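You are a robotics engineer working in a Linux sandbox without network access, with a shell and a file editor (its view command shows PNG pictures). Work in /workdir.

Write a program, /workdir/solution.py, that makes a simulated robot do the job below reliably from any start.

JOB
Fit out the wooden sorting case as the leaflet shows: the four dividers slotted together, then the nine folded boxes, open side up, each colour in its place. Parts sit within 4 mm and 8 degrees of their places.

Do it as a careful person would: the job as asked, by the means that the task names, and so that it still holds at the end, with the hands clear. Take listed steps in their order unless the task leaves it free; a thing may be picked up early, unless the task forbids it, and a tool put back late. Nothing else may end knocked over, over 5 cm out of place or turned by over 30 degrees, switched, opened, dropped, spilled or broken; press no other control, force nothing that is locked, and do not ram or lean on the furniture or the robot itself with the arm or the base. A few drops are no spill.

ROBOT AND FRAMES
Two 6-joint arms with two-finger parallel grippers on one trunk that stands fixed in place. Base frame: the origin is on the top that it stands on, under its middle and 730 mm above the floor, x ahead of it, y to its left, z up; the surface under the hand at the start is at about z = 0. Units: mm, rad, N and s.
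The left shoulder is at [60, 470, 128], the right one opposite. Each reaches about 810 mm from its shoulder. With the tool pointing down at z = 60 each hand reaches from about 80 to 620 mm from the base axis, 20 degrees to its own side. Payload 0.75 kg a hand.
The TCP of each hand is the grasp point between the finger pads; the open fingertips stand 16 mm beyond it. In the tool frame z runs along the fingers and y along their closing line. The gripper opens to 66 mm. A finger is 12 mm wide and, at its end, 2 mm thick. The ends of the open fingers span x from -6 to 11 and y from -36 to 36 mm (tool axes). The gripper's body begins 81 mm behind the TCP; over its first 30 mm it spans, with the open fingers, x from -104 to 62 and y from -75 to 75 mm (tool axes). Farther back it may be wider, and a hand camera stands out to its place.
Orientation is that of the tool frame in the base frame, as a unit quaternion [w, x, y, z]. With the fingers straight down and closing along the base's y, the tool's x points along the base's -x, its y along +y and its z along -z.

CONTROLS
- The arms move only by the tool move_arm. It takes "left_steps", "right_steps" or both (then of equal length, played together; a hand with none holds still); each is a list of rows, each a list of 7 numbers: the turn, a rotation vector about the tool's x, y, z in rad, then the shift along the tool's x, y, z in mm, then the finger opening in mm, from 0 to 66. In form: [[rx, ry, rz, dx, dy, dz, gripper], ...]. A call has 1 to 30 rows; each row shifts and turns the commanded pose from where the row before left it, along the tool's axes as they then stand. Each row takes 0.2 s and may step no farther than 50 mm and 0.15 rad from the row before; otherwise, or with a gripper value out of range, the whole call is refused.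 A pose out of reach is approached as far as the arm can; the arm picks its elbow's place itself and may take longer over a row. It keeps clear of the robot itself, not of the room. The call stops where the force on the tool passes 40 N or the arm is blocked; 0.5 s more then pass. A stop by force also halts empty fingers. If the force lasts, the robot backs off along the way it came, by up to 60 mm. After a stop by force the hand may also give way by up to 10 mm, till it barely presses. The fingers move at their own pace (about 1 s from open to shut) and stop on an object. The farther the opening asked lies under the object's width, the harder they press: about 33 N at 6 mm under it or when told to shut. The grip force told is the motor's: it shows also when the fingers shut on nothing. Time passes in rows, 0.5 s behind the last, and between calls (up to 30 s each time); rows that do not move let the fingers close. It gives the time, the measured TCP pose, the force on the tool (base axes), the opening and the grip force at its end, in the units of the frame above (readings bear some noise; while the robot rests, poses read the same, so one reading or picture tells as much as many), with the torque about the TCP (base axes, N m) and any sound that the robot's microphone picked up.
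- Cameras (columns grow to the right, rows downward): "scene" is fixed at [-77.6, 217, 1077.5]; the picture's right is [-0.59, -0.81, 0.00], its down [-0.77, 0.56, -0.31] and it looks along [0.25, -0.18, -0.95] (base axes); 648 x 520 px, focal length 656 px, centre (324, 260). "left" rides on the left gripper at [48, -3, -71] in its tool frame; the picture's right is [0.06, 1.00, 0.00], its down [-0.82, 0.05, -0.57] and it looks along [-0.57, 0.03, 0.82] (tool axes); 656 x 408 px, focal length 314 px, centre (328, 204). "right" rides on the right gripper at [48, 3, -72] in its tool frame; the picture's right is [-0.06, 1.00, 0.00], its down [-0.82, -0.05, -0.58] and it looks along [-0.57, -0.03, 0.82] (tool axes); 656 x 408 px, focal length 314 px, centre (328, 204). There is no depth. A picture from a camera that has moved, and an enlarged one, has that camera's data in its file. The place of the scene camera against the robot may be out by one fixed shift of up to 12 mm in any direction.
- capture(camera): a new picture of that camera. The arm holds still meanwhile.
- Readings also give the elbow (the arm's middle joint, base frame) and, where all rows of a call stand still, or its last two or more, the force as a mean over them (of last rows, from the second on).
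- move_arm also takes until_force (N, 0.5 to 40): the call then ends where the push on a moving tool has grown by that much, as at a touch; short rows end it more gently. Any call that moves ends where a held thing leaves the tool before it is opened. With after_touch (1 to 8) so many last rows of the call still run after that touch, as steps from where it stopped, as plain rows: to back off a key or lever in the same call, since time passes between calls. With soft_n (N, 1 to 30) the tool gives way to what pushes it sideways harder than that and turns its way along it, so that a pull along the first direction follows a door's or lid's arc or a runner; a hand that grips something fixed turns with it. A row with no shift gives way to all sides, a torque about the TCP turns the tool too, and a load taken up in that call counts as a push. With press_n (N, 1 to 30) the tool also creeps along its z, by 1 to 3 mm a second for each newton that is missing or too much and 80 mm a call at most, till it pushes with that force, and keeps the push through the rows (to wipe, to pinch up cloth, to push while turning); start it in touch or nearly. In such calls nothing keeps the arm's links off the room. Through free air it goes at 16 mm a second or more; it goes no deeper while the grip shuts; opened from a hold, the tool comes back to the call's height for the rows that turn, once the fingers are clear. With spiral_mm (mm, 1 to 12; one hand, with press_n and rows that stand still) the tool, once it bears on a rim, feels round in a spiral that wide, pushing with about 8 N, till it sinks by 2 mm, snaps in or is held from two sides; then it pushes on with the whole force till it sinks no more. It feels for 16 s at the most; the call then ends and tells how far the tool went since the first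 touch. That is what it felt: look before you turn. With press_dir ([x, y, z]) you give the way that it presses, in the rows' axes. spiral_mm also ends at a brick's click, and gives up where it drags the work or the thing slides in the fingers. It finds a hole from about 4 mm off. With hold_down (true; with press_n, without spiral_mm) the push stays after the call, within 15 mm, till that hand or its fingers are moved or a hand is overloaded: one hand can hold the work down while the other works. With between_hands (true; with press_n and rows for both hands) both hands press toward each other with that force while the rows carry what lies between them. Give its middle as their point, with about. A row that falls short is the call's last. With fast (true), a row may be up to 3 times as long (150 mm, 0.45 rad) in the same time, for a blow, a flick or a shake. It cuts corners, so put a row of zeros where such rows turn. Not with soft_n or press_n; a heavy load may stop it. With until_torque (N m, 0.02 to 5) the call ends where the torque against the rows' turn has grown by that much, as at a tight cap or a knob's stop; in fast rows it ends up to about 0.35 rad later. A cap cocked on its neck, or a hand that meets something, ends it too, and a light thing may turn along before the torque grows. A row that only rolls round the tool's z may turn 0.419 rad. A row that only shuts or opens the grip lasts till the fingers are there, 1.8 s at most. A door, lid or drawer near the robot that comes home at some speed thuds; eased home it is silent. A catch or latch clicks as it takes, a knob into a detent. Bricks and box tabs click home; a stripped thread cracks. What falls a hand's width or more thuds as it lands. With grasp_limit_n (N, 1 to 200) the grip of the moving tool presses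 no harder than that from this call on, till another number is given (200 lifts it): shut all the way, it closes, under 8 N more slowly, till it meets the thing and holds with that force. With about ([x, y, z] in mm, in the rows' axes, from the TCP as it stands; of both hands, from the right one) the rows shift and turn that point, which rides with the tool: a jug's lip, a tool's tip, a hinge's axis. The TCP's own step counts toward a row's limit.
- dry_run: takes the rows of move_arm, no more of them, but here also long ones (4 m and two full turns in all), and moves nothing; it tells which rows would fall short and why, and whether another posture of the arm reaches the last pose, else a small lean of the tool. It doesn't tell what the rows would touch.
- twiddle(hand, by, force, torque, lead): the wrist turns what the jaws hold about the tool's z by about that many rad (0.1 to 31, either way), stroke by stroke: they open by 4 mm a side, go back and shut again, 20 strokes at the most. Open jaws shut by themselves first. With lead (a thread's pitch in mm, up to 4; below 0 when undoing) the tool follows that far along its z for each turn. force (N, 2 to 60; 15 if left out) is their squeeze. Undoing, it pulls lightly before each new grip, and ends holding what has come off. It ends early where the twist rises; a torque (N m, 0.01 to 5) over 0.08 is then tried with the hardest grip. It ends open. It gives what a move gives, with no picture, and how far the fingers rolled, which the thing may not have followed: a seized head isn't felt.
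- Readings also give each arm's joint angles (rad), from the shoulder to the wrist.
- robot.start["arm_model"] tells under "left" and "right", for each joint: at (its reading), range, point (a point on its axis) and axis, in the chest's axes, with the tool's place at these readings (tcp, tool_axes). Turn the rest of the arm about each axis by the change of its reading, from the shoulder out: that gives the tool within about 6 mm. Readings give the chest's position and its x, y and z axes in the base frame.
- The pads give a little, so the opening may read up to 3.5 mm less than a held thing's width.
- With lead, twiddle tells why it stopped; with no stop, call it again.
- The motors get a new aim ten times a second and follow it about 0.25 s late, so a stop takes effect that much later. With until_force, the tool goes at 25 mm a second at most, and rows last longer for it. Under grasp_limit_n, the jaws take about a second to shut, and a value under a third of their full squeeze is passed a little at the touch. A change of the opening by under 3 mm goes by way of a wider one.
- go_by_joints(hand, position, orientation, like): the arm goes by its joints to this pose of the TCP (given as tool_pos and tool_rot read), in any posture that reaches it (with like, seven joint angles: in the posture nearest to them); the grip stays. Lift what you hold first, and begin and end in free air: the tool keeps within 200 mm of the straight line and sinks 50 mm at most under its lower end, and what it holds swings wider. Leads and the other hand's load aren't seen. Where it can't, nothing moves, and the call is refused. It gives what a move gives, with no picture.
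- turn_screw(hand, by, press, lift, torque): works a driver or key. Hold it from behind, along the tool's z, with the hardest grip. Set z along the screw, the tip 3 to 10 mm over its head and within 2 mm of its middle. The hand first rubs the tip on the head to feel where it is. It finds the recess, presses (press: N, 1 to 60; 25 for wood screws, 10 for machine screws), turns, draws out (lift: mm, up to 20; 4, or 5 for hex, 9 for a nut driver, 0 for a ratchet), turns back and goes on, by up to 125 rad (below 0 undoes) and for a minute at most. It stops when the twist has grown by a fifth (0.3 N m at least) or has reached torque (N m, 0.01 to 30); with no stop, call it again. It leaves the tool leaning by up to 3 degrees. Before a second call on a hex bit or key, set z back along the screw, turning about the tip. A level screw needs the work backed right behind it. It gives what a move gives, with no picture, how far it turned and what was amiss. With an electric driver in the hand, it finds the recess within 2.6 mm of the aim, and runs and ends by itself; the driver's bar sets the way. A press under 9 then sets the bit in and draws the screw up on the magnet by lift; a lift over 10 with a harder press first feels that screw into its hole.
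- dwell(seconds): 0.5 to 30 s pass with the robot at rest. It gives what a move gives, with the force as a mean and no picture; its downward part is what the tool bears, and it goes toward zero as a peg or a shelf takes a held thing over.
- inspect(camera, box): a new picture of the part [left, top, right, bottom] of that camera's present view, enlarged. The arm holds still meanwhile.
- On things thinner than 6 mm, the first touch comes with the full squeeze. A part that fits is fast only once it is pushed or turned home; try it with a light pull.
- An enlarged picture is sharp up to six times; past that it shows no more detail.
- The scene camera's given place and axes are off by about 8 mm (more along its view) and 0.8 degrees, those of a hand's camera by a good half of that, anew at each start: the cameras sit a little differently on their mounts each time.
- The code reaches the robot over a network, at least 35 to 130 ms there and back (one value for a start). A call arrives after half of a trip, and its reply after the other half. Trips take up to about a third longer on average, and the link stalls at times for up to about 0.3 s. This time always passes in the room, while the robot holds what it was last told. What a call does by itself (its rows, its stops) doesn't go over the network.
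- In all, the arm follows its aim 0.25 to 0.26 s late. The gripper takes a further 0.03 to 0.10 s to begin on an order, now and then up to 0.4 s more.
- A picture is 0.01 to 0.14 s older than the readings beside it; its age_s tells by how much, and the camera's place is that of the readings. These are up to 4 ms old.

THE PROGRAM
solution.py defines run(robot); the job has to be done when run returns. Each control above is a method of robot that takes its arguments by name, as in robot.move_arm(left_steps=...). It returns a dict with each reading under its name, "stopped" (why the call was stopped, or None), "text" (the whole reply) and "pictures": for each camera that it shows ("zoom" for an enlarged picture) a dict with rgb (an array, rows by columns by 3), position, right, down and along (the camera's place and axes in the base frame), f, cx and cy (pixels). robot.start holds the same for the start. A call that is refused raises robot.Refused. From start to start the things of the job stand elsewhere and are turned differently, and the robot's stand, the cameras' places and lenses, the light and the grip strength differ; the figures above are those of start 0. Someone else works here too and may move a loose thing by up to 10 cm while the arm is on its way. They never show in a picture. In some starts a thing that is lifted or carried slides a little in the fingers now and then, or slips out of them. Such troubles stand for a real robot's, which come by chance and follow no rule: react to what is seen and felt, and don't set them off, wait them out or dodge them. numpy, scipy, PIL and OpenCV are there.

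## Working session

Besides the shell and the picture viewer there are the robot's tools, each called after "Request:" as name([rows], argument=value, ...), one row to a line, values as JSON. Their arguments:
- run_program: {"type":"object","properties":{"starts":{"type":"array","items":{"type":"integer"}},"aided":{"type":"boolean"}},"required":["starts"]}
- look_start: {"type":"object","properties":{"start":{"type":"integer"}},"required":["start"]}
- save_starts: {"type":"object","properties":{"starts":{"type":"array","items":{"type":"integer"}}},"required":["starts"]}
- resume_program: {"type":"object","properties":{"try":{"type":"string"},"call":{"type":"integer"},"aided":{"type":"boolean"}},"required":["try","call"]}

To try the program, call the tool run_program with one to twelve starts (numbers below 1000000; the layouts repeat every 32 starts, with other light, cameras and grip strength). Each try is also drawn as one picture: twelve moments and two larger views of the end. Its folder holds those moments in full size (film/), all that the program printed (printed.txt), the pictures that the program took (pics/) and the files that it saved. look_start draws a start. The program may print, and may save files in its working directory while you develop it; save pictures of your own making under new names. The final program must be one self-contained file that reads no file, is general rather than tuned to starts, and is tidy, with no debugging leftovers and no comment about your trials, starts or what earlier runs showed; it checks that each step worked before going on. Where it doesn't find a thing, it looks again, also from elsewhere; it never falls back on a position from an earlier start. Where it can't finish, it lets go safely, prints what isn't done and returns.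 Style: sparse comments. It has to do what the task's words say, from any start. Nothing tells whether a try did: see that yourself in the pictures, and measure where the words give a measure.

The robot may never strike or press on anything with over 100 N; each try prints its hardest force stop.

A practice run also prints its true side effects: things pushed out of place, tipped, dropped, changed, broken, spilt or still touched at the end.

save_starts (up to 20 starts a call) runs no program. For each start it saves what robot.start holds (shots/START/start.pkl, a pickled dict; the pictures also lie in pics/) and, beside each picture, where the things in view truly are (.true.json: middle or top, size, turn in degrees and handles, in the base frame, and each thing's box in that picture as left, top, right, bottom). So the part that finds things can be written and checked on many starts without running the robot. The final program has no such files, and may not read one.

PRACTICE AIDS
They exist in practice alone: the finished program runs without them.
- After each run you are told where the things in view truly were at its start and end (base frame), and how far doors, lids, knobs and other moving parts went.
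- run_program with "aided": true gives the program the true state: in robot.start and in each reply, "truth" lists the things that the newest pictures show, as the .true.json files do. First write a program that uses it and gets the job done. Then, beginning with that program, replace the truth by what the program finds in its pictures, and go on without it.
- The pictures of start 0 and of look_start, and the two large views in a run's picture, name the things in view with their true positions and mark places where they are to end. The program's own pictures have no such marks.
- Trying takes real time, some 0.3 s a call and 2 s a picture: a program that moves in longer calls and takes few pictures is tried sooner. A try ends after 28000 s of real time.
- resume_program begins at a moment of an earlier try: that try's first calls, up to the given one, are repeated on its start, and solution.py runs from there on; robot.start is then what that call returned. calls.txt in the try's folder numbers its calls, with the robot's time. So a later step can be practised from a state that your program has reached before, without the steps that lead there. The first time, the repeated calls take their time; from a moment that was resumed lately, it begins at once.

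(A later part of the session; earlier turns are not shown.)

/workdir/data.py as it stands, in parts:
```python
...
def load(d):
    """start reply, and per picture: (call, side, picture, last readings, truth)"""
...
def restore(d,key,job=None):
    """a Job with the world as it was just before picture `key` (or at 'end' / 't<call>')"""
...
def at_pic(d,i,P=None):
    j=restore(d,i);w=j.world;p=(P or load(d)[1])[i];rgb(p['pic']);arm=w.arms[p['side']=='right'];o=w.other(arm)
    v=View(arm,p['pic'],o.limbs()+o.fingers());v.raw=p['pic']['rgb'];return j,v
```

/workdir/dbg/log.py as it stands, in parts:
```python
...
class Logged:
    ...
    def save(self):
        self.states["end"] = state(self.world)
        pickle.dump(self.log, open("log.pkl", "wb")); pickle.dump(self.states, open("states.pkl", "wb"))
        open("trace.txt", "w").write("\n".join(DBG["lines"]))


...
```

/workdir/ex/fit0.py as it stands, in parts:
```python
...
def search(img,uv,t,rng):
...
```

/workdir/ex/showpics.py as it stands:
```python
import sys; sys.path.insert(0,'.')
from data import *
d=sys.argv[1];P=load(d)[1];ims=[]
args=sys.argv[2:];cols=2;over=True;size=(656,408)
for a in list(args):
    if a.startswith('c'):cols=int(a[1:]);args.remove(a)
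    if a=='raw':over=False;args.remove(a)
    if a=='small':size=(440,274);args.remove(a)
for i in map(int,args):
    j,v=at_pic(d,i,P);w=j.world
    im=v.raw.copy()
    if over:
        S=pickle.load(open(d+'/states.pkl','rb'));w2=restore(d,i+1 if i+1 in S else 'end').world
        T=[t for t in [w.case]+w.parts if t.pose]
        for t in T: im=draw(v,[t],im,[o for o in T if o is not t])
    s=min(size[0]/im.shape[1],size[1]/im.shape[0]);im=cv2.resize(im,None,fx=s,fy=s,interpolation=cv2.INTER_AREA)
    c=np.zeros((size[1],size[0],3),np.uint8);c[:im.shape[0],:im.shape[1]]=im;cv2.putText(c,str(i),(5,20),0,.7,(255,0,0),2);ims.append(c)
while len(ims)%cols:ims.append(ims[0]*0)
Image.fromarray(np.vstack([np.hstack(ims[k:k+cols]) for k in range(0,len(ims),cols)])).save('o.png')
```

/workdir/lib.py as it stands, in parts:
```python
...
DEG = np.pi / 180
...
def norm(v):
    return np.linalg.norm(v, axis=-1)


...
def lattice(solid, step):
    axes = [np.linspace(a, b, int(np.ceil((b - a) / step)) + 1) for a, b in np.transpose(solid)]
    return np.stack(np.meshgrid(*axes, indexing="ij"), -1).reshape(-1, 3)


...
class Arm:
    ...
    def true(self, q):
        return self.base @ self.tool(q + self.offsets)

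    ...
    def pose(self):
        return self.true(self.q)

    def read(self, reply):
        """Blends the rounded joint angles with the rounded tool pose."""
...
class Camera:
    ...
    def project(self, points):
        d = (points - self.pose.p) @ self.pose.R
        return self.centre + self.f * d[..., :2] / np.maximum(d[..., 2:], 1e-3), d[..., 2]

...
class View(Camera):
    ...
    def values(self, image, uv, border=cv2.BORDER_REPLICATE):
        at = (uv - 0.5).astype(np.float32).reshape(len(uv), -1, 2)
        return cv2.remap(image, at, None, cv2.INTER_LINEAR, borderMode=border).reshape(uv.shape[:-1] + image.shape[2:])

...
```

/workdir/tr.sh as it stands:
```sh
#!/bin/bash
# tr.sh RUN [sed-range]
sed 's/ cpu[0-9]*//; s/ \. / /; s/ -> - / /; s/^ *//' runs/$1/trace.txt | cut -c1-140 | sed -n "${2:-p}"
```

View /workdir/o.png

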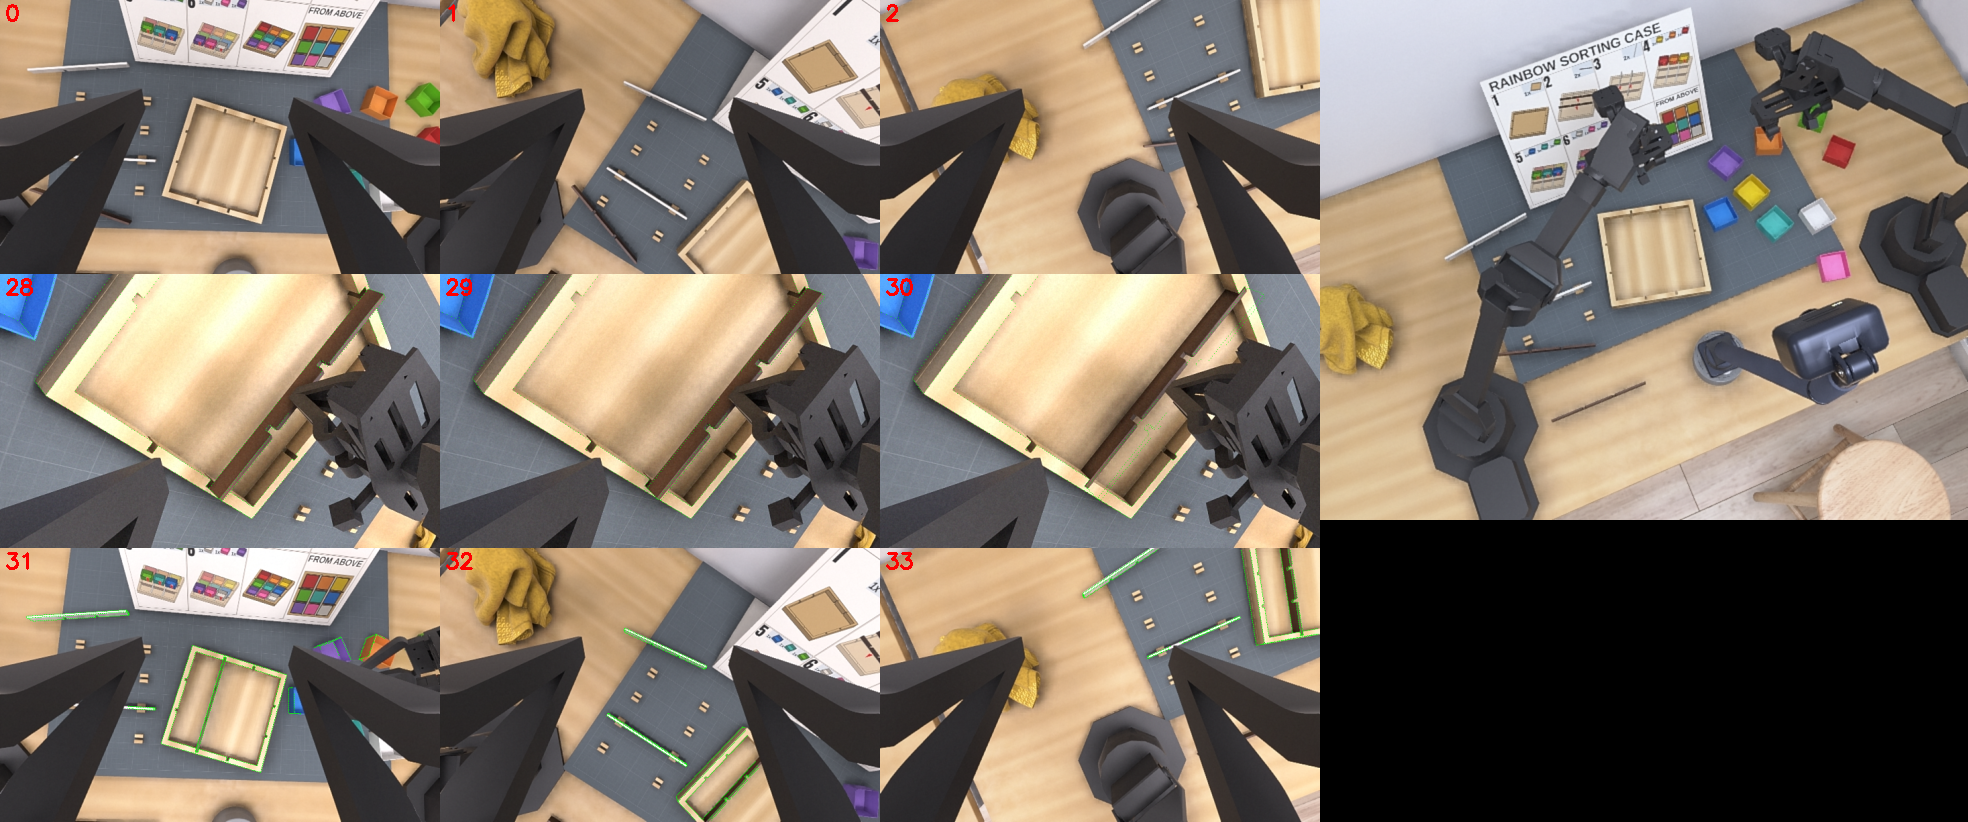

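```bash
cd /workdir && cat > ex/drops.py <<'EOF'
import sys,re,numpy as np
for d in sys.argv[1:]:
    T=open('runs/'+d+'/trace.txt').read().split('\n');cur=None;out=[]
    for l in T:
        if '> slot_in' in l:
            cur=dict(w=[],h=None,p=[],arm=l.split()[6],end='');out.append(cur)
        elif re.search('> (fit|pick|seek|drop_in)',l):cur=None
        elif cur is not None:
            if ' watch_slot' in l and '[' in l:
                v=np.array(l[l.rindex('[')+1:l.rindex(']')].split(),float);cur['w'].append('%d'%np.degrees(np.arctan2(v[2],v[1])))
            if ' check_hold' in l:cur['h']=re.search(r'-> \w+ (\(.*?\))',l)[1];cur['pic']=l.split()[2]
            if ' perch' in l:
                a=re.findall(r'-?\d+\.\d*',l[l.index('array'):]);cur['p'].append('%d/%d'%(round(float(a[2])),round(float(a[5]))));cur['c']=l.split()[5]
            if 'is_home' in l and 'True' in l:cur['end']='HOME'
            if '! slot_in' in l:cur['end']=l.split('slot_in')[1][:32]
    for c in out[:9]:print(d[4:],c.get('pic'),c['arm'],c.get('c',''),'/'.join(c['w']),c['h'],' '.join(c['p']),c['end'])
EOF
python ex/drops.py $(cd runs; ls -d 017_*)
```

```text
start11 p22 left dark 143/133 (4.9 -1.5 12.5 y-0.2 t180) 16/16 
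start11 p29 left dark 143/133 (5.4 -0.8 16.1 y-0.0 t180) 0/0 HOME
start16 p24 left dark 39/38 (-6.1 6.5 16.3 y-2.8 t178) 10/15 9/15 6/10 6/11 10/15 6/10 9/15 
start16 p38 left dark 50/50 (-9.6 4.7 19.9 y-2.5 t176) 5/10 5/16 5/10 5/15 10/0 10/0  the dark divider does not show 
start16 p70 left dark 140/55 (5.2 2.2 12.6 y179.9 t179) 0/0 HOME
start16 p77 left  55/50 (5.1 2.8 14.5 y-1.4 t179)   the case has moved
start16 p82 left  54/50 (10.3 4.2 16.5 y-1.1 t179)   the case has moved
start16 p91 left dark 53/123 (3.2 0.1 13.3 y-0.1 t180) 0/0 HOME
start16 p99 left white 140/122 (2.1 -0.1 10.9 y-0.1 t180) 0/0 HOME
start16 p126 left white 35/57 (2.8 0.1 13.4 y180.0 t180) 0/0 HOME
start2 p23 left dark 38/38 (18.0 7.4 16.4 y-3.1 t178) 6/16 6/16 5/15 9/16 10/0 10/0  the dark divider does not show 
start2 None left   None   the right camera finds no place
start2 None left   None   the right camera finds no place
start2 p41 left dark 52/121 (3.1 0.5 12.0 y0.0 t180) 0/0 HOME
start2 p53 left white 141/122 (3.3 -2.1 13.9 y-1.1 t180) 10/16 0/16 0/16  the white divider does not show
start2 p71 left white 144/122 (7.0 -0.4 9.7 y-0.1 t180) 5/16 5/16  the white divider does not show
start2 p90 left white 144/122 (2.2 0.4 13.2 y179.9 t180) 0/16 0/16 0/16 0/10 0/10 0/16 0/16 
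start2 p104 left white 144/130 (1.3 0.5 13.2 y179.8 t175) 19/20  the white divider does not show
start2 p119 left white 141/122 (3.9 -0.1 15.0 y-0.0 t177) 20/20  the white divider does not show
start23 p23 left dark 55/125 (3.7 -0.2 11.5 y-179.9 t180) 0/0 HOME
start23 None left   None   the right camera finds no place
start23 None left   None   the right camera finds no place
start23 p34 left dark 54/124 (4.0 0.1 12.5 y179.8 t180) 0/0 HOME
start23 p43 left white 140/122 (3.9 -0.6 13.3 y0.1 t180) 0/0 HOME
start23 p52 left white 144/130 (16.1 0.1 13.3 y-179.7 t180) 0/0 HOME
start25 p26 left dark 144/120 (-11.5 1.3 15.2 y178.5 t172) 0/10 0/10 0/16 0/5 0/5 0/10 0/0 HOME
start25 p40 left dark 35/37 (52.7 -1.4 31.3 y179.9 t160) 0/0 HOME
start25 p50 left white 129/129 (-0.6 1.8 15.1 y-179.8 t180) 19/19  the white divider does not show
start25 p66 left white 128/129 (13.5 -2.9 13.5 y0.5 t180) 16/10 16/0 16/0 16/0  the white divider does not show
start25 p84 left white 128/129 (5.1 -2.6 15.2 y0.3 t180) 16/11 16/11 16/11 10/10 16/10 16/16 
start25 p99 left white 129/128 (4.3 -1.9 16.6 y0.3 t179) 19/19  the white divider does not show
start4 p22 left dark 39/124 (3.4 -0.5 11.0 y-0.3 t180) 0/0 HOME
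start4 p31 left dark 124/54 (5.9 -0.7 12.7 y-0.1 t180) 0/0 HOME
start4 p40 left white 35/57 (3.8 -0.8 13.8 y-179.9 t180) 0/0 HOME
start4 p49 left white 35/57 (1.6 0.7 13.9 y-0.0 t180) 0/0 HOME
start6 p23 left dark 140/129 (4.1 -2.0 15.1 y-0.7 t179) 16/16 
start6 p30 left dark 140/55 (3.4 -0.3 17.3 y0.2 t179) 0/0 HOME
start6 p39 left dark 39/123 (0.7 -0.9 13.0 y-0.1 t179) 0/0 HOME
start6 p48 left white 140/122 (1.4 -0.4 12.1 y-179.8 t180) 0/0 HOME
start6 p57 left white 35/57 (0.4 -0.9 14.1 y0.1 t180) 0/0 HOME
start7 p23 left dark 39/39 (-0.1 -6.9 16.0 y178.3 t179) 10/11 10/15 10/11 10/11 10/11  the dark divider does not show 
start7 p42 right dark 140/54 (4.4 -0.2 13.0 y0.0 t180) 0/0 HOME
start7 p50 right  40/46 (1.5 4.4 16.0 y0.2 t180)   the case has moved
start7 p60 right dark 46/40 (1.1 6.9 20.6 y-0.1 t179) 10/10 10/15 10/11 10/15 10/10 10/10 10/15 
start7 p76 right dark 139/129 (3.6 -1.4 20.4 y0.4 t179) 0/0 HOME
start7 p84 left white 35/57 (-9.3 0.1 14.1 y-0.1 t180) 0/0 HOME
start7 p93 right white 35/57 (2.6 -0.1 13.0 y-179.8 t180) 0/0 HOME
start8 p25 left dark 40/125 (3.1 0.0 13.3 y0.1 t180) 0/0 HOME
start8 p34 left dark 41/125 (14.9 0.2 14.1 y179.9 t180) 0/0 HOME
start8 p42 left white 144/122 (1.7 -0.1 13.6 y0.2 t180) 0/0 HOME
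start8 p52 left white 144/144 (1.6 -0.9 15.4 y0.1 t144) 0/0 HOME
start9 p26 left dark 35/46 (20.7 -5.1 15.6 y-180.0 t180) 10/10 10/10 10/10 10/16 10/10 10/5 10/16 
start9 p42 left dark 36/46 (22.7 -4.9 18.2 y179.7 t180) 10/10 10/10 10/5 10/16 10/10 6/10 10/10 
start9 p57 left dark 36/59 (21.1 -1.1 15.5 y179.8 t180) 0/0 HOME
start9 p66 left dark 144/120 (2.5 -0.9 16.6 y-0.2 t162) 0/0 HOME
start9 p76 left white 130/53 (4.2 -0.6 15.7 y-0.3 t180) 0/0 HOME
start9 p85 left white 41/130 (1.4 0.3 15.2 y-0.3 t162) 0/0 HOME
```

```bash
cd /workdir && grep -n -e '!' -e STOPPED runs/017_start16/trace.txt | cut -c1-170; ./tr.sh 017_start16 '/ p44 .*! slot_in/,/ p60 /p' | grep -v -e check_hold | head -60
```

```text
106: 241.4 c143 p44 cpu34 ! slot_in the dark divider does not show over its grooves
146: 303.8 c180 p57 cpu37 ! shut the dark divider is not in the fingers
147: 303.8 c180 p57 cpu37 ! hand_over the dark divider is not in the fingers
154: 319.2 c190 p58 cpu37 ! shut the dark divider is not in the fingers
155: 319.2 c190 p58 cpu37 ! hand_over the dark divider is not in the fingers
221: 471.2 c267 p78 cpu44 ! slot_in the case has moved
232: 485.1 c278 p83 cpu45 ! slot_in the case has moved
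288: 583.1 c341 p100 cpu50 ! route no hand can get at the white divider
289: 583.1 c341 p100 cpu50 ! pick no hand can get at the white divider
298: 588.4 c344 p101 cpu52 ! route no hand can get at the white divider
299: 588.4 c344 p101 cpu52 ! pick no hand can get at the white divider
336: 649.8 c376 p115 cpu58 STOPPED stopped in row 5 (left hand): the force on the tool passed its limit at 46 N (the readings are from after the stop); the commanded pose
338: 649.8 c376 p115 cpu58 ! pick the way to the white divider is blocked: stopped in row 5 (left hand): the force on the tool passed its limit at 46 N (the readings are 
241.4 c143 p44 ! slot_in the dark divider does not show over its grooves
241.4 c143 p44 > recover dark divider
244.9 c145 p44 slide left (280.5 96.9 113.1 y89.1 t176) 10 [-0.8 -1.3 -0.4]
244.9 c145 p44 > seek dark divider
244.9 c145 p44 > look_over .
244.9 c145 p44 > locate case
251.3 c148 p45 track case -> True (318.6 87.9 8.8 y-88.9 t0) s0.92 n305
251.3 c149 p46 perch dark divider (288.0 87.3 22.9 y-88.9 t0) -> False ('s0.29 n205', array([[ 195. ,   -1.1,    9. ],       [-190.7,   -2.4
251.3 c149 p46 > locate case
252.4 c151 p47 track case -> True (318.7 88.0 8.7 y-88.9 t0) s0.93 n309
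252.4 c152 p48 perch dark divider (288.0 87.4 22.8 y-88.9 t0) -> False ('s0.45 n451', array([[ 195.1,   -1.2,    9.1],       [-190.6,   -2.5
252.4 c152 p48 > locate case
261.1 c155 p49 track case -> True (318.1 87.2 8.9 y-88.9 t0) s0.93 n340
261.1 c156 p50 perch dark divider (287.4 86.6 22.9 y-88.9 t0) -> False ('s0.33 n621', array([[ 194.4,   -0.6,    8.4],       [-191.4,   -1.8
261.1 c156 p50 > locate dark divider
265.2 c158 p51 track dark divider -> True (288.4 76.8 53.5 y87.5 t178) s0.49 n217
265.2 c158 p51 is_home dark divider -> False (9.9 -29.9 44.6 y176.3 t178)
265.2 c158 p51 > pick dark divider .
265.2 c158 p51 route dark divider -> plan 0.0 left g0.0 open16 - 
265.2 c158 p51 > locate dark divider left
266.2 c160 p52 track dark divider -> True (289.5 76.0 55.7 y87.3 t178) s0.48 n163
266.2 c160 p52 route dark divider -> plan 0.0 left g0.0 open16 - 
273.6 c163 p53 track dark divider -> False (289.5 76.0 55.7 y87.3 t178) s0.38 n365
273.6 c163 p53 track dark divider -> True (274.0 79.2 26.4 y88.9 t86) s0.82 n104
273.6 c163 p53 find dark divider -> True (274.0 79.2 26.4 y88.9 t86)
273.6 c163 p53 route dark divider -> plan 0.0 left g0.0 open30 - 
273.6 c163 p53 > locate dark divider left
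277.8 c165 p54 track dark divider -> True (273.8 80.0 27.7 y89.3 t98) s0.69 n212
277.8 c165 p54 route dark divider -> plan 0.0 left g0.0 open30 - 
281.3 c167 p55 track dark divider -> True (273.9 79.4 27.8 y89.2 t84) s0.76 n341
281.3 c167 p55 route dark divider -> plan 0.0 left g0.0 open30 - 
282.3 c169 p56 track dark divider -> True (274.0 79.6 28.0 y89.3 t84) s0.75 n341
286.0 c171 p56 settle left (277.2 25.2 69.9 y89.3 t173) [ 0.8 -1.1  0.4]
287.7 c172 p56 slide left (274.8 25.3 46.0 y89.3 t173) [ 0.6 -1.4  1.2]
289.3 c173 p56 shut left dark divider 16.0 w15.2 (56.9 -0.0 15.8 y-0.0 t90)
291.6 c174 p56 slide left (281.9 24.5 110.3 y89.5 t173) 10 [-1.2 -0.8  0.2]
291.6 c174 p56 > hand_over left
300.1 c178 p57 settle right (315.7 -42.8 215.2 y-174.6 t135) [-1.2 -1.2 -0.4]
302.1 c179 p57 slide right (311.8 -18.1 190.7 y-174.6 t135) [ 0.2 -0.3 -0.1]
303.8 c180 p57 ! shut the dark divider is not in the fingers
303.8 c180 p57 ! hand_over the dark divider is not in the fingers
303.8 c180 p57 > recover dark divider
307.1 c182 p57 slide right (313.1 -63.0 236.8 y-174.4 t134) 10 [-0.8 -0.3  1.9]
307.1 c182 p57 > hand_over left
315.5 c188 p58 settle right (312.7 -32.8 203.8 y178.8 t135) [ 0.6  0.3 -0.4]
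317.5 c189 p58 slide right (313.3 -8.0 179.1 y178.8 t135) [-0.2 -0.4  2.6]
319.2 c190 p58 ! shut the dark divider is not in the fingers
319.2 c190 p58 ! hand_over the dark divider is not in the fingers
319.2 c190 p58 > recover dark divider
323.5 c192 p58 slide right (312.2 -53.0 227.8 y178.7 t135) 10 [-2.2  0.4  2.1]
323.5 c192 p58 > recover dark divider
323.5 c192 p58 > hand_over left
330.4 c197 p59 settle right (317.9 -29.5 203.1 y179.5 t135) [-0.7  0.5  0.1]
332.4 c198 p59 slide right (317.9 -4.7 178.4 y179.5 t135) [1.1 0.5 1.6]
334.6 c199 p59 shut right dark divider 4.0 w3.1 (4.4 -0.0 14.3 y-0.0 t180)
337.7 c201 p59 slide left (369.9 54.7 218.8 y176.0 t135) 10 [-1.2 -0.6  3.5]
340.7 c202 p59 > set_down right (160.0 60.0 17.0 y-90.0 t0)
346.3 c204 p59 settle right (160.0 64.4 51.3 y-90.0 t180) [-1.8  1.6  2. ]
347.9 c205 p59 slide right (160.0 64.4 30.8 y-90.0 t180) [-1.2  2.3  4.6]
352.0 c207 p59 slide right (159.1 66.7 100.5 y-90.2 t179) 10 [-0.8 -0.4 -3.8]
```

```bash
cd /workdir && grep -n -B8 -A4 -e STOPPED runs/017_start23/trace.txt | cut -c1-190; grep -n -B10 -A6 -m1 -e '!' runs/017_start8/trace.txt | cut -c1-170
```

```text
245- 487.2 c262 p70 cpu45 slide left (303.2 269.5 50.2 y-1.2 t178) -> - [0.3 0.2 0.1]
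246- 490.6 c264 p70 cpu45 slide left (303.0 270.9 114.5 y-1.2 t178) 10 -> - [-0.9 -0.5 -0.4]
247- 491.6 c266 p71 cpu45 track case . -> True (304.4 207.9 9.1 y-91.2 t0) s0.91 n530
248- 491.6 c266 p71 cpu45 perch green box (305.7 269.2 28.8 y88.8 t0) . -> True ('s0.69 n60', array([[0.4, 0.2, 0.1],       [0.4, 0.2, 0.2]]))
249- 491.6 c266 p71 cpu45 is_home green box -> True (-61.7 -0.2 19.5 y-180.0 t0)
250- 491.6 c266 p71 cpu45 > fit teal box
251- 491.6 c266 p71 cpu45 > pick teal box .
252- 491.6 c266 p71 cpu46 route teal box -> plan 3.5 right g0.0 open66 (200.0 40.0 22.5 y0.0 t0) 
253: 496.1 c268 p71 cpu46 STOPPED stopped in row 9 (right hand): the arm was blocked (upper arm on something outside); the commanded pose is now the measured one
254- 496.1 c268 p71 cpu46 ! pick the right arm was stopped on its way: stopped in row 9 (right hand): the arm was blocked (upper arm on something outside); the commanded pose is now the meas
255- 496.1 c268 p71 cpu46 > recover teal box
256- 496.1 c268 p71 cpu46 > seek teal box
257- 496.1 c268 p71 cpu46 > locate teal box
153- 372.4 c179 p59 cpu50 track red box . -> True (99.9 1.1 18.7 y8.3 t6) s0.59 n138
154- 372.4 c179 p59 cpu51 route red box -> plan 1.5 left g0.0 open66 (384.5 64.5 28.6 y-1.1 t0) 
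155- 380.6 c182 p60 cpu51 track red box . -> True (97.3 -1.2 12.6 y6.8 t2) s0.55 n194
156- 384.6 c184 p60 cpu51 settle left (100.1 -1.9 57.6 y-173.2 t178) . -> - [ 0.8 -0.3 -0.2]
157- 386.1 c185 p60 cpu51 slide left (100.1 -1.4 33.6 y-173.2 t178) -> - [ 0.6  1.  -0.4]
158- 387.9 c186 p60 cpu51 shut left red box 53.0 -> - w52.4 (4.1 -0.0 20.6 y180.0 t180)
159- 390.3 c187 p60 cpu51 slide left (100.5 -2.2 96.3 y-173.1 t178) 10 -> - [-0.6  0.  -0.7]
160- 390.3 c187 p60 cpu51 > drop_in left (-61.3 61.3 19.5 y90.0 t0)
161- 392.6 c189 p61 cpu51 check_hold left . -> True (-0.7 0.1 5.8 y178.8 t145) in case (-63.3 67.6 87.9 y91.5 t35)
162- 392.6 c189 p61 cpu52 track case . -> True (322.6 4.5 8.8 y-91.0 t0) s0.94 n176
163: 392.6 c189 p61 cpu52 ! settle the left arm does not reach
164- 392.6 c189 p61 cpu52 ! drop_in the left arm does not reach
165- 392.6 c189 p61 cpu52 > recover red box
166- 395.7 c190 p61 cpu52 slide left (390.1 65.9 167.9 y179.4 t180) 10 -> - [-1.5  1.7 -0.4]
167- 395.7 c190 p61 cpu52 > set_down left (100.0 120.0 13.5 y180.0 t0)
168- 405.0 c192 p61 cpu52 settle left (97.2 120.2 38.6 y-0.5 t145) . -> - [-0.2  0.2  0.4]
169- 406.6 c193 p61 cpu52 slide left (97.2 120.2 18.1 y-0.5 t145) -> - [-0.2  0.2  1.2]
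```

```bash
cd /workdir && cat > /tmp/a.py <<'EOF'
import sys; sys.path.insert(0,'.')
from data import *
for d,cs in (('017_start16',(179,180,189,190,199)),):
    log=pickle.load(open('runs/'+d+'/log.pkl','rb'))
    for c in cs:
        n,kw,r=log[c];print(d,c,n,{k:(len(v) if isinstance(v,list) else v) for k,v in kw.items()},r['left_width'],r['right_width'],r['right_grip_force'],r['left_wrist_force'],r['right_wrist_force'])
import re
log=pickle.load(open('runs/017_start25/log.pkl','rb'))
for l in open('runs/017_start25/trace.txt'):
    if '! shut' in l:
        c=int(re.search(r' c(\d+)',l)[1]);r=log[c][2];print(l.split()[2],c,r['left_width'],r['right_width'],r['right_grip_force'])
log=pickle.load(open('runs/017_start23/log.pkl','rb'))
for c in (266,267,268):
    n,kw,r=log[c];print(n,r.get('right_joint angles'),r.get('right_elbow'),r.get('right_tool_pos'),r.get('left_tool_pos'),r.get('left_elbow'),r.get('right_wrist_force'))
print(log[0][2]['arm_model']['right']['range'])
EOF
python /tmp/a.py; ./tr.sh 017_start16 '/ p99 .*is_home/,/ p120 /p' | grep -v -e check_hold | cut -c1-130| head -70
```

```text
017_start16 179 move_arm {'right_steps': 7} 15.2 26.0 0.0 [8.3, -8.7, -0.1] [-6.4, -8.1, -1.4]
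017_start16 180 move_arm {'right_steps': 1, 'grasp_limit_n': 14} 15.2 0.0 11.4 [8.0, -9.1, 0.0] [-3.5, -3.9, -0.6]
017_start16 189 move_arm {'right_steps': 7} 15.2 26.0 0.1 [-5.9, 4.6, -2.0] [-5.8, -7.7, 0.2]
017_start16 190 move_arm {'right_steps': 1, 'grasp_limit_n': 14} 15.2 0.0 18.8 [-4.4, 4.2, -0.5] [-6.5, -7.6, -1.7]
017_start16 199 move_arm {'right_steps': 1, 'grasp_limit_n': 14} 15.2 3.1 14.4 [7.9, -6.2, -0.7] [-4.9, -5.8, 0.3]
p110 346 15.2 0.0 7.3
p111 355 15.2 0.0 9.8
p112 364 15.2 0.0 18.5
p113 373 15.2 0.0 17.4
p114 384 15.2 0.0 19.2
p115 393 15.2 0.0 8.8
capture None None None None None None
move_arm [-0.052, -0.579, 0.0, 1.979, -0.01, 1.754, -0.07] [-54.0, -464.2, 412.1] [238.6, -481.5, 263.0] [305.9, 263.1, 114.6] [90.9, 445.0, 431.1] [-1.3, -0.5, -1.3]
move_arm [0.63, -0.665, 0.0, 2.234, -0.009, 1.595, 0.712] [-52.0, -550.8, 401.0] [188.2, -378.9, 201.9] [305.7, 263.2, 115.0] [90.9, 445.0, 431.1] [-0.7, 0.8, -4.4]
[[-3.05433, 3.05433], [-1.81514, 1.22173], [0.0, 0.0], [0.03491, 3.10669], [-3.05433, 3.05433], [-1.8326, 2.19911], [-3.05433, 3.05433]]
```

```bash
cd /workdir && python ex/showpics.py runs/017_start16 57 58 59 78 && cp o.png o1.png; python ex/showpics.py runs/017_start25 110 111 && python -c "
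from PIL import Image
a=Image.open('o1.png');b=Image.open('o.png');c=Image.new('RGB',(a.width,a.height+b.height));c.paste(a,(0,0));c.paste(b,(0,a.height));c.save('o1.png')"; grep -e ' p5[789] ' runs/017_start16/trace.txt | grep check_hold; grep -e ' p11[012] ' runs/017_start25/trace.txt | grep check_hold; ls runs/017_start23/film
```

```text
 298.0 c177 p57 cpu37 check_hold left . -> True (59.1 -12.2 16.2 y-6.4 t90) in case (96.4 -13.2 172.2 y-85.7 t46)
 311.2 c186 p58 cpu37 check_hold left . -> True (58.2 -10.6 16.2 y-4.9 t90) in case (85.9 -9.7 160.4 y-92.4 t45)
 328.4 c196 p59 cpu38 check_hold left . -> True (54.4 -4.6 15.2 y-5.0 t90) in case (82.7 -5.4 159.7 y-91.6 t45)
 561.7 c343 p110 cpu50 check_hold left . -> True (38.5 14.3 12.0 y-176.7 t90) in case (77.4 -258.3 176.3 y-176.7 t45)
 573.6 c352 p111 cpu50 check_hold left . -> True (28.3 21.1 13.3 y-176.9 t90) in case (87.0 -255.4 169.2 y-174.6 t45)
 586.9 c361 p112 cpu51 check_hold left . -> True (30.1 26.0 12.1 y-177.9 t90) in case (95.7 -251.6 166.3 y-173.7 t45)
00_0s.png
01_34s.png
02_62s.png
03_113s.png
04_142s.png
05_178s.png
06_224s.png
07_280s.png
08_349s.png
09_454s.png
10_561s.png
11_674s.png
```

View /workdir/o1.png

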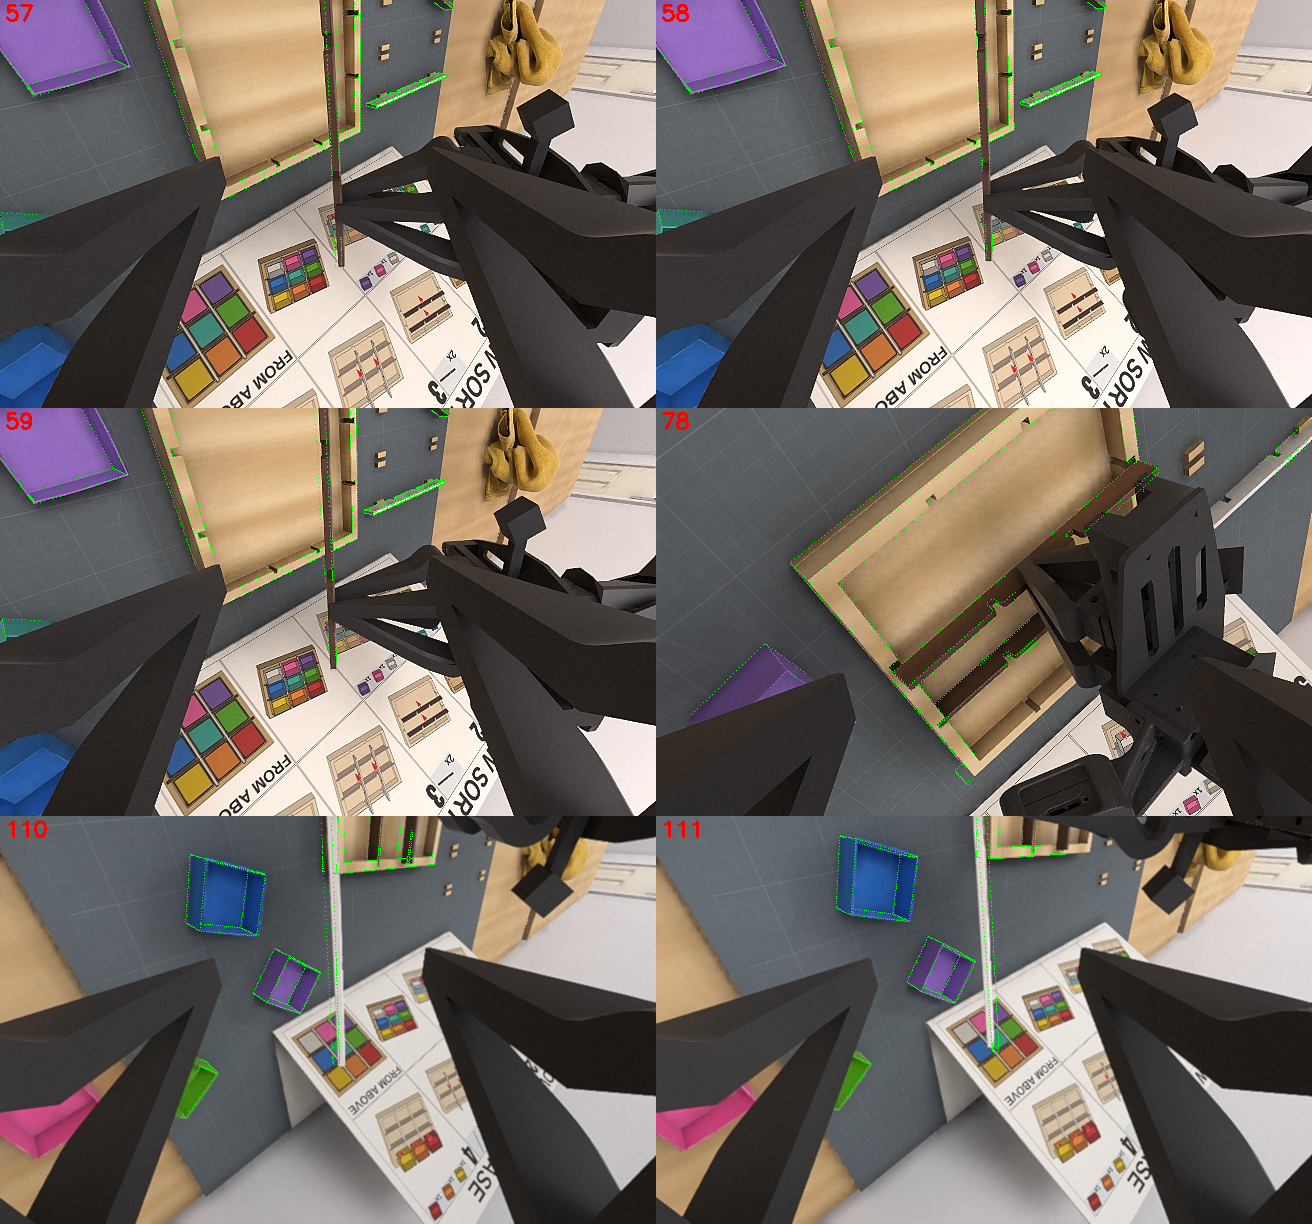

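View /workdir/runs/017_start23/film.png

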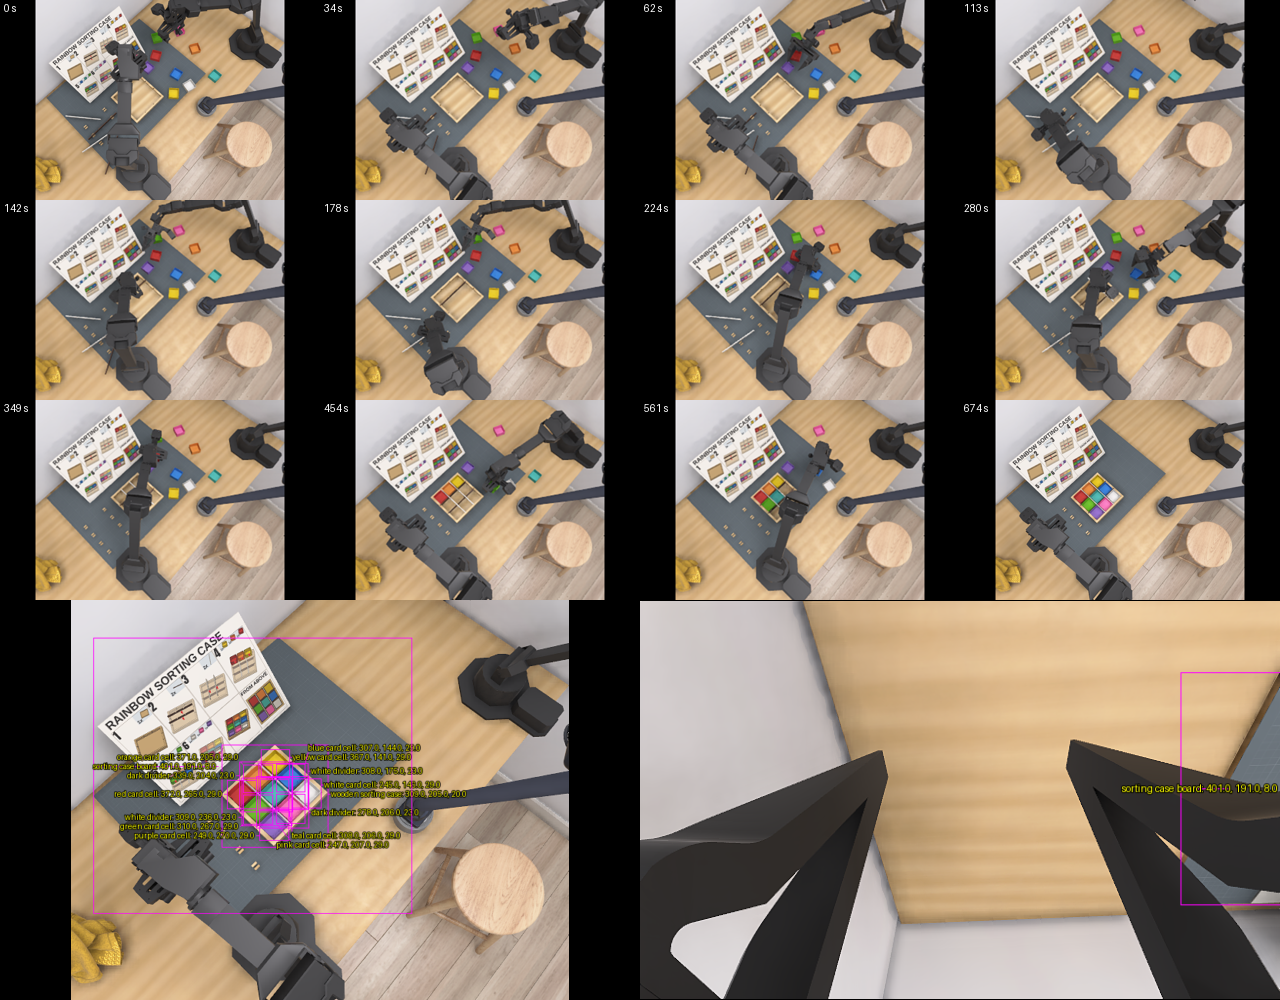

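```bash
cd /workdir && ls shots | tr '\n' ' '; python - <<'EOF'
import sys; sys.path.insert(0,'.')
from data import *
for s in range(0,32):
    st=pickle.load(open(f'shots/{s}/start.pkl','rb'));p=st['pictures']['scene']
    T=json.load(open(glob.glob(f'shots/{s}/pics/*scene*.true.json')[0]));T=T if isinstance(T,list) else T.get('things',T)
    c=[t for t in T if 'wooden' in t['name']];b=[t for t in T if 'board' in t['name']]
    c=np.array(c[0]['centre']) if c else None
    d=np.array(p['position'])-c if c is not None else np.ones(3)
    print(s,np.round(p['position']),round(p['f']),p['rgb'].shape[:2],'elev %.0f bearing %.0f dist %.0f'%(np.degrees(np.arcsin(d[2]/norm(d))),np.degrees(np.arctan2(d[1],d[0])),norm(d)),b and b[0]['centre'][:2])
ims=[]
for d in ('017_start23','017_start25','017_start29','017_start2','017_start8','017_start10'):
    j=restore('runs/'+d,6);P=load('runs/'+d)[1];w=j.world
    X,Y=np.meshgrid(np.arange(-300,900,4.),np.arange(-1000,-200,4.));G=np.stack([X,Y,0*X],-1);im=np.zeros(X.shape+(3,),np.uint8)
    for i in (3,4,5):
        _,v=at_pic('runs/'+d,i,P);uv,dep=v.project(G);uv=np.clip(uv,-1e4,1e4);seen=(v.values(v.free,uv,cv2.BORDER_CONSTANT)>0)&(dep>20)
        im[seen]=v.values(v.rgb,uv)[seen]
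    y=w.mat.pose.p[1]-800;print(d,w.mat.pose.p,w.mat.pose.yaw/DEG)
    for p in w.mat.pose@lattice(((-600,-800,0),(500,-800,0)),12):
        r,c=int((p[1]+1000)/4),int((p[0]+300)/4)
        if 0<=r<200 and 0<=c<300:im[r,c]=(255,0,0)
    ims.append(cv2.resize(im,None,fx=1.5,fy=1.5))
Image.fromarray(np.vstack([np.hstack(ims[:3]),np.hstack(ims[3:])])).save('o.png')
EOF
```

```text
0 1 10 11 12 13 14 15 16 17 18 19 2 20 21 22 23 24 25 26 27 28 29 3 30 31 4 5 6 7 8 9 0 [ -78.  217. 1078.] 656 (520, 648) elev 70 bearing 159 dist 1124 [372.0, 70.0]
1 [-647. 1432. 1533.] 714 (520, 648) elev 42 bearing 123 dist 2252 [367.0, 31.0]
2 [-196.   48. 1440.] 714 (520, 648) elev 70 bearing -174 dist 1511 [410.0, 98.0]
3 [-180. -244. 1435.] 714 (520, 648) elev 72 bearing -153 dist 1491 [422.0, -30.0]
4 [  50.  139. 1081.] 562 (520, 648) elev 76 bearing 171 dist 1092 [401.0, 85.0]
5 [  -1.  182. 1179.] 583 (520, 648) elev 74 bearing 144 dist 1206 [422.0, -30.0]
6 [  -6.  -53. 1047.] 567 (520, 648) elev 74 bearing -159 dist 1071 [369.0, 44.0]
7 [-58. 602. 933.] 550 (520, 648) elev 51 bearing 124 dist 1175 []
8 [ -72.  192. 1057.] 629 (520, 648) elev 67 bearing 155 dist 1128 [420.0, -12.0]
9 [  26.  103. 1122.] 663 (520, 648) elev 73 bearing 161 dist 1151 [422.0, 70.0]
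10 [-233.   41. 1366.] 714 (520, 648) elev 66 bearing -177 dist 1474 [424.0, 68.0]
11 [-197.  233. 1401.] 714 (520, 648) elev 71 bearing 156 dist 1465 [372.0, 20.0]
12 [-109.  297. 1396.] 714 (520, 648) elev 70 bearing 154 dist 1460 [422.0, 70.0]
13 [ -89.  -42. 1404.] 714 (520, 648) elev 72 bearing -163 dist 1452 [423.0, 73.0]
14 [-131.  328. 1430.] 714 (520, 648) elev 70 bearing 152 dist 1497 [405.0, 77.0]
15 [-174.  119. 1416.] 714 (520, 648) elev 70 bearing 178 dist 1481 [414.0, 90.0]
16 [-139.  233. 1416.] 714 (520, 648) elev 71 bearing 163 dist 1476 [412.0, 80.0]
17 [-164.  166. 1054.] 652 (520, 648) elev 65 bearing 172 dist 1140 [406.0, 91.0]
18 [ -12.  125. 1073.] 456 (520, 648) elev 71 bearing 158 dist 1114 [415.0, -26.0]
19 [-173.  -92. 1025.] 574 (520, 648) elev 66 bearing -162 dist 1103 [351.0, 28.0]
20 [-308.  847. 1535.] 714 (520, 648) elev 57 bearing 130 dist 1808 [412.0, 75.0]
21 [ -47.  172. 1080.] 546 (520, 648) elev 68 bearing 167 dist 1140 [422.0, 70.0]
22 [ -93.   44. 1118.] 576 (520, 648) elev 69 bearing 172 dist 1174 []
23 [ -25.  385. 1121.] 558 (520, 648) elev 71 bearing 152 dist 1165 [401.0, 191.0]
24 [-89.   6. 627.] 306 (520, 648) elev 66 bearing -174 dist 667 [354.0, 16.0]
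25 [  42.  216. 1120.] 569 (520, 648) elev 80 bearing 171 dist 1118 [419.0, 185.0]
26 [ -38.  152. 1071.] 555 (520, 648) elev 70 bearing 165 dist 1117 [420.0, 40.0]
27 [-120.   25. 1082.] 696 (520, 648) elev 67 bearing -173 dist 1155 [422.0, 70.0]
28 [  23.  148. 1148.] 582 (520, 648) elev 75 bearing 170 dist 1166 [407.0, 81.0]
29 [-153.   25. 1473.] 714 (520, 648) elev 71 bearing -161 dist 1541 [405.0, 192.0]
30 [ -31. -114. 1109.] 714 (520, 648) elev 71 bearing -153 dist 1151 [393.0, 47.0]
31 [-344. 1248. 1169.] 714 (520, 648) elev 39 bearing 116 dist 1820 [372.0, -30.0]
017_start23 [399.08 196.72  -0.06] -1.1486628479331145
017_start25 [420.85 189.59  -0.05] 0.7273897572619225
017_start29 [407.93 196.04  -0.01] -1.5825594609886178
017_start2 [410.66  99.25  -0.05] 2.7405044820229927
017_start8 [418.43  -8.95  -0.05] -1.209424095070302
017_start10 [425.55  68.    -0.03] -0.2343274258320165
```

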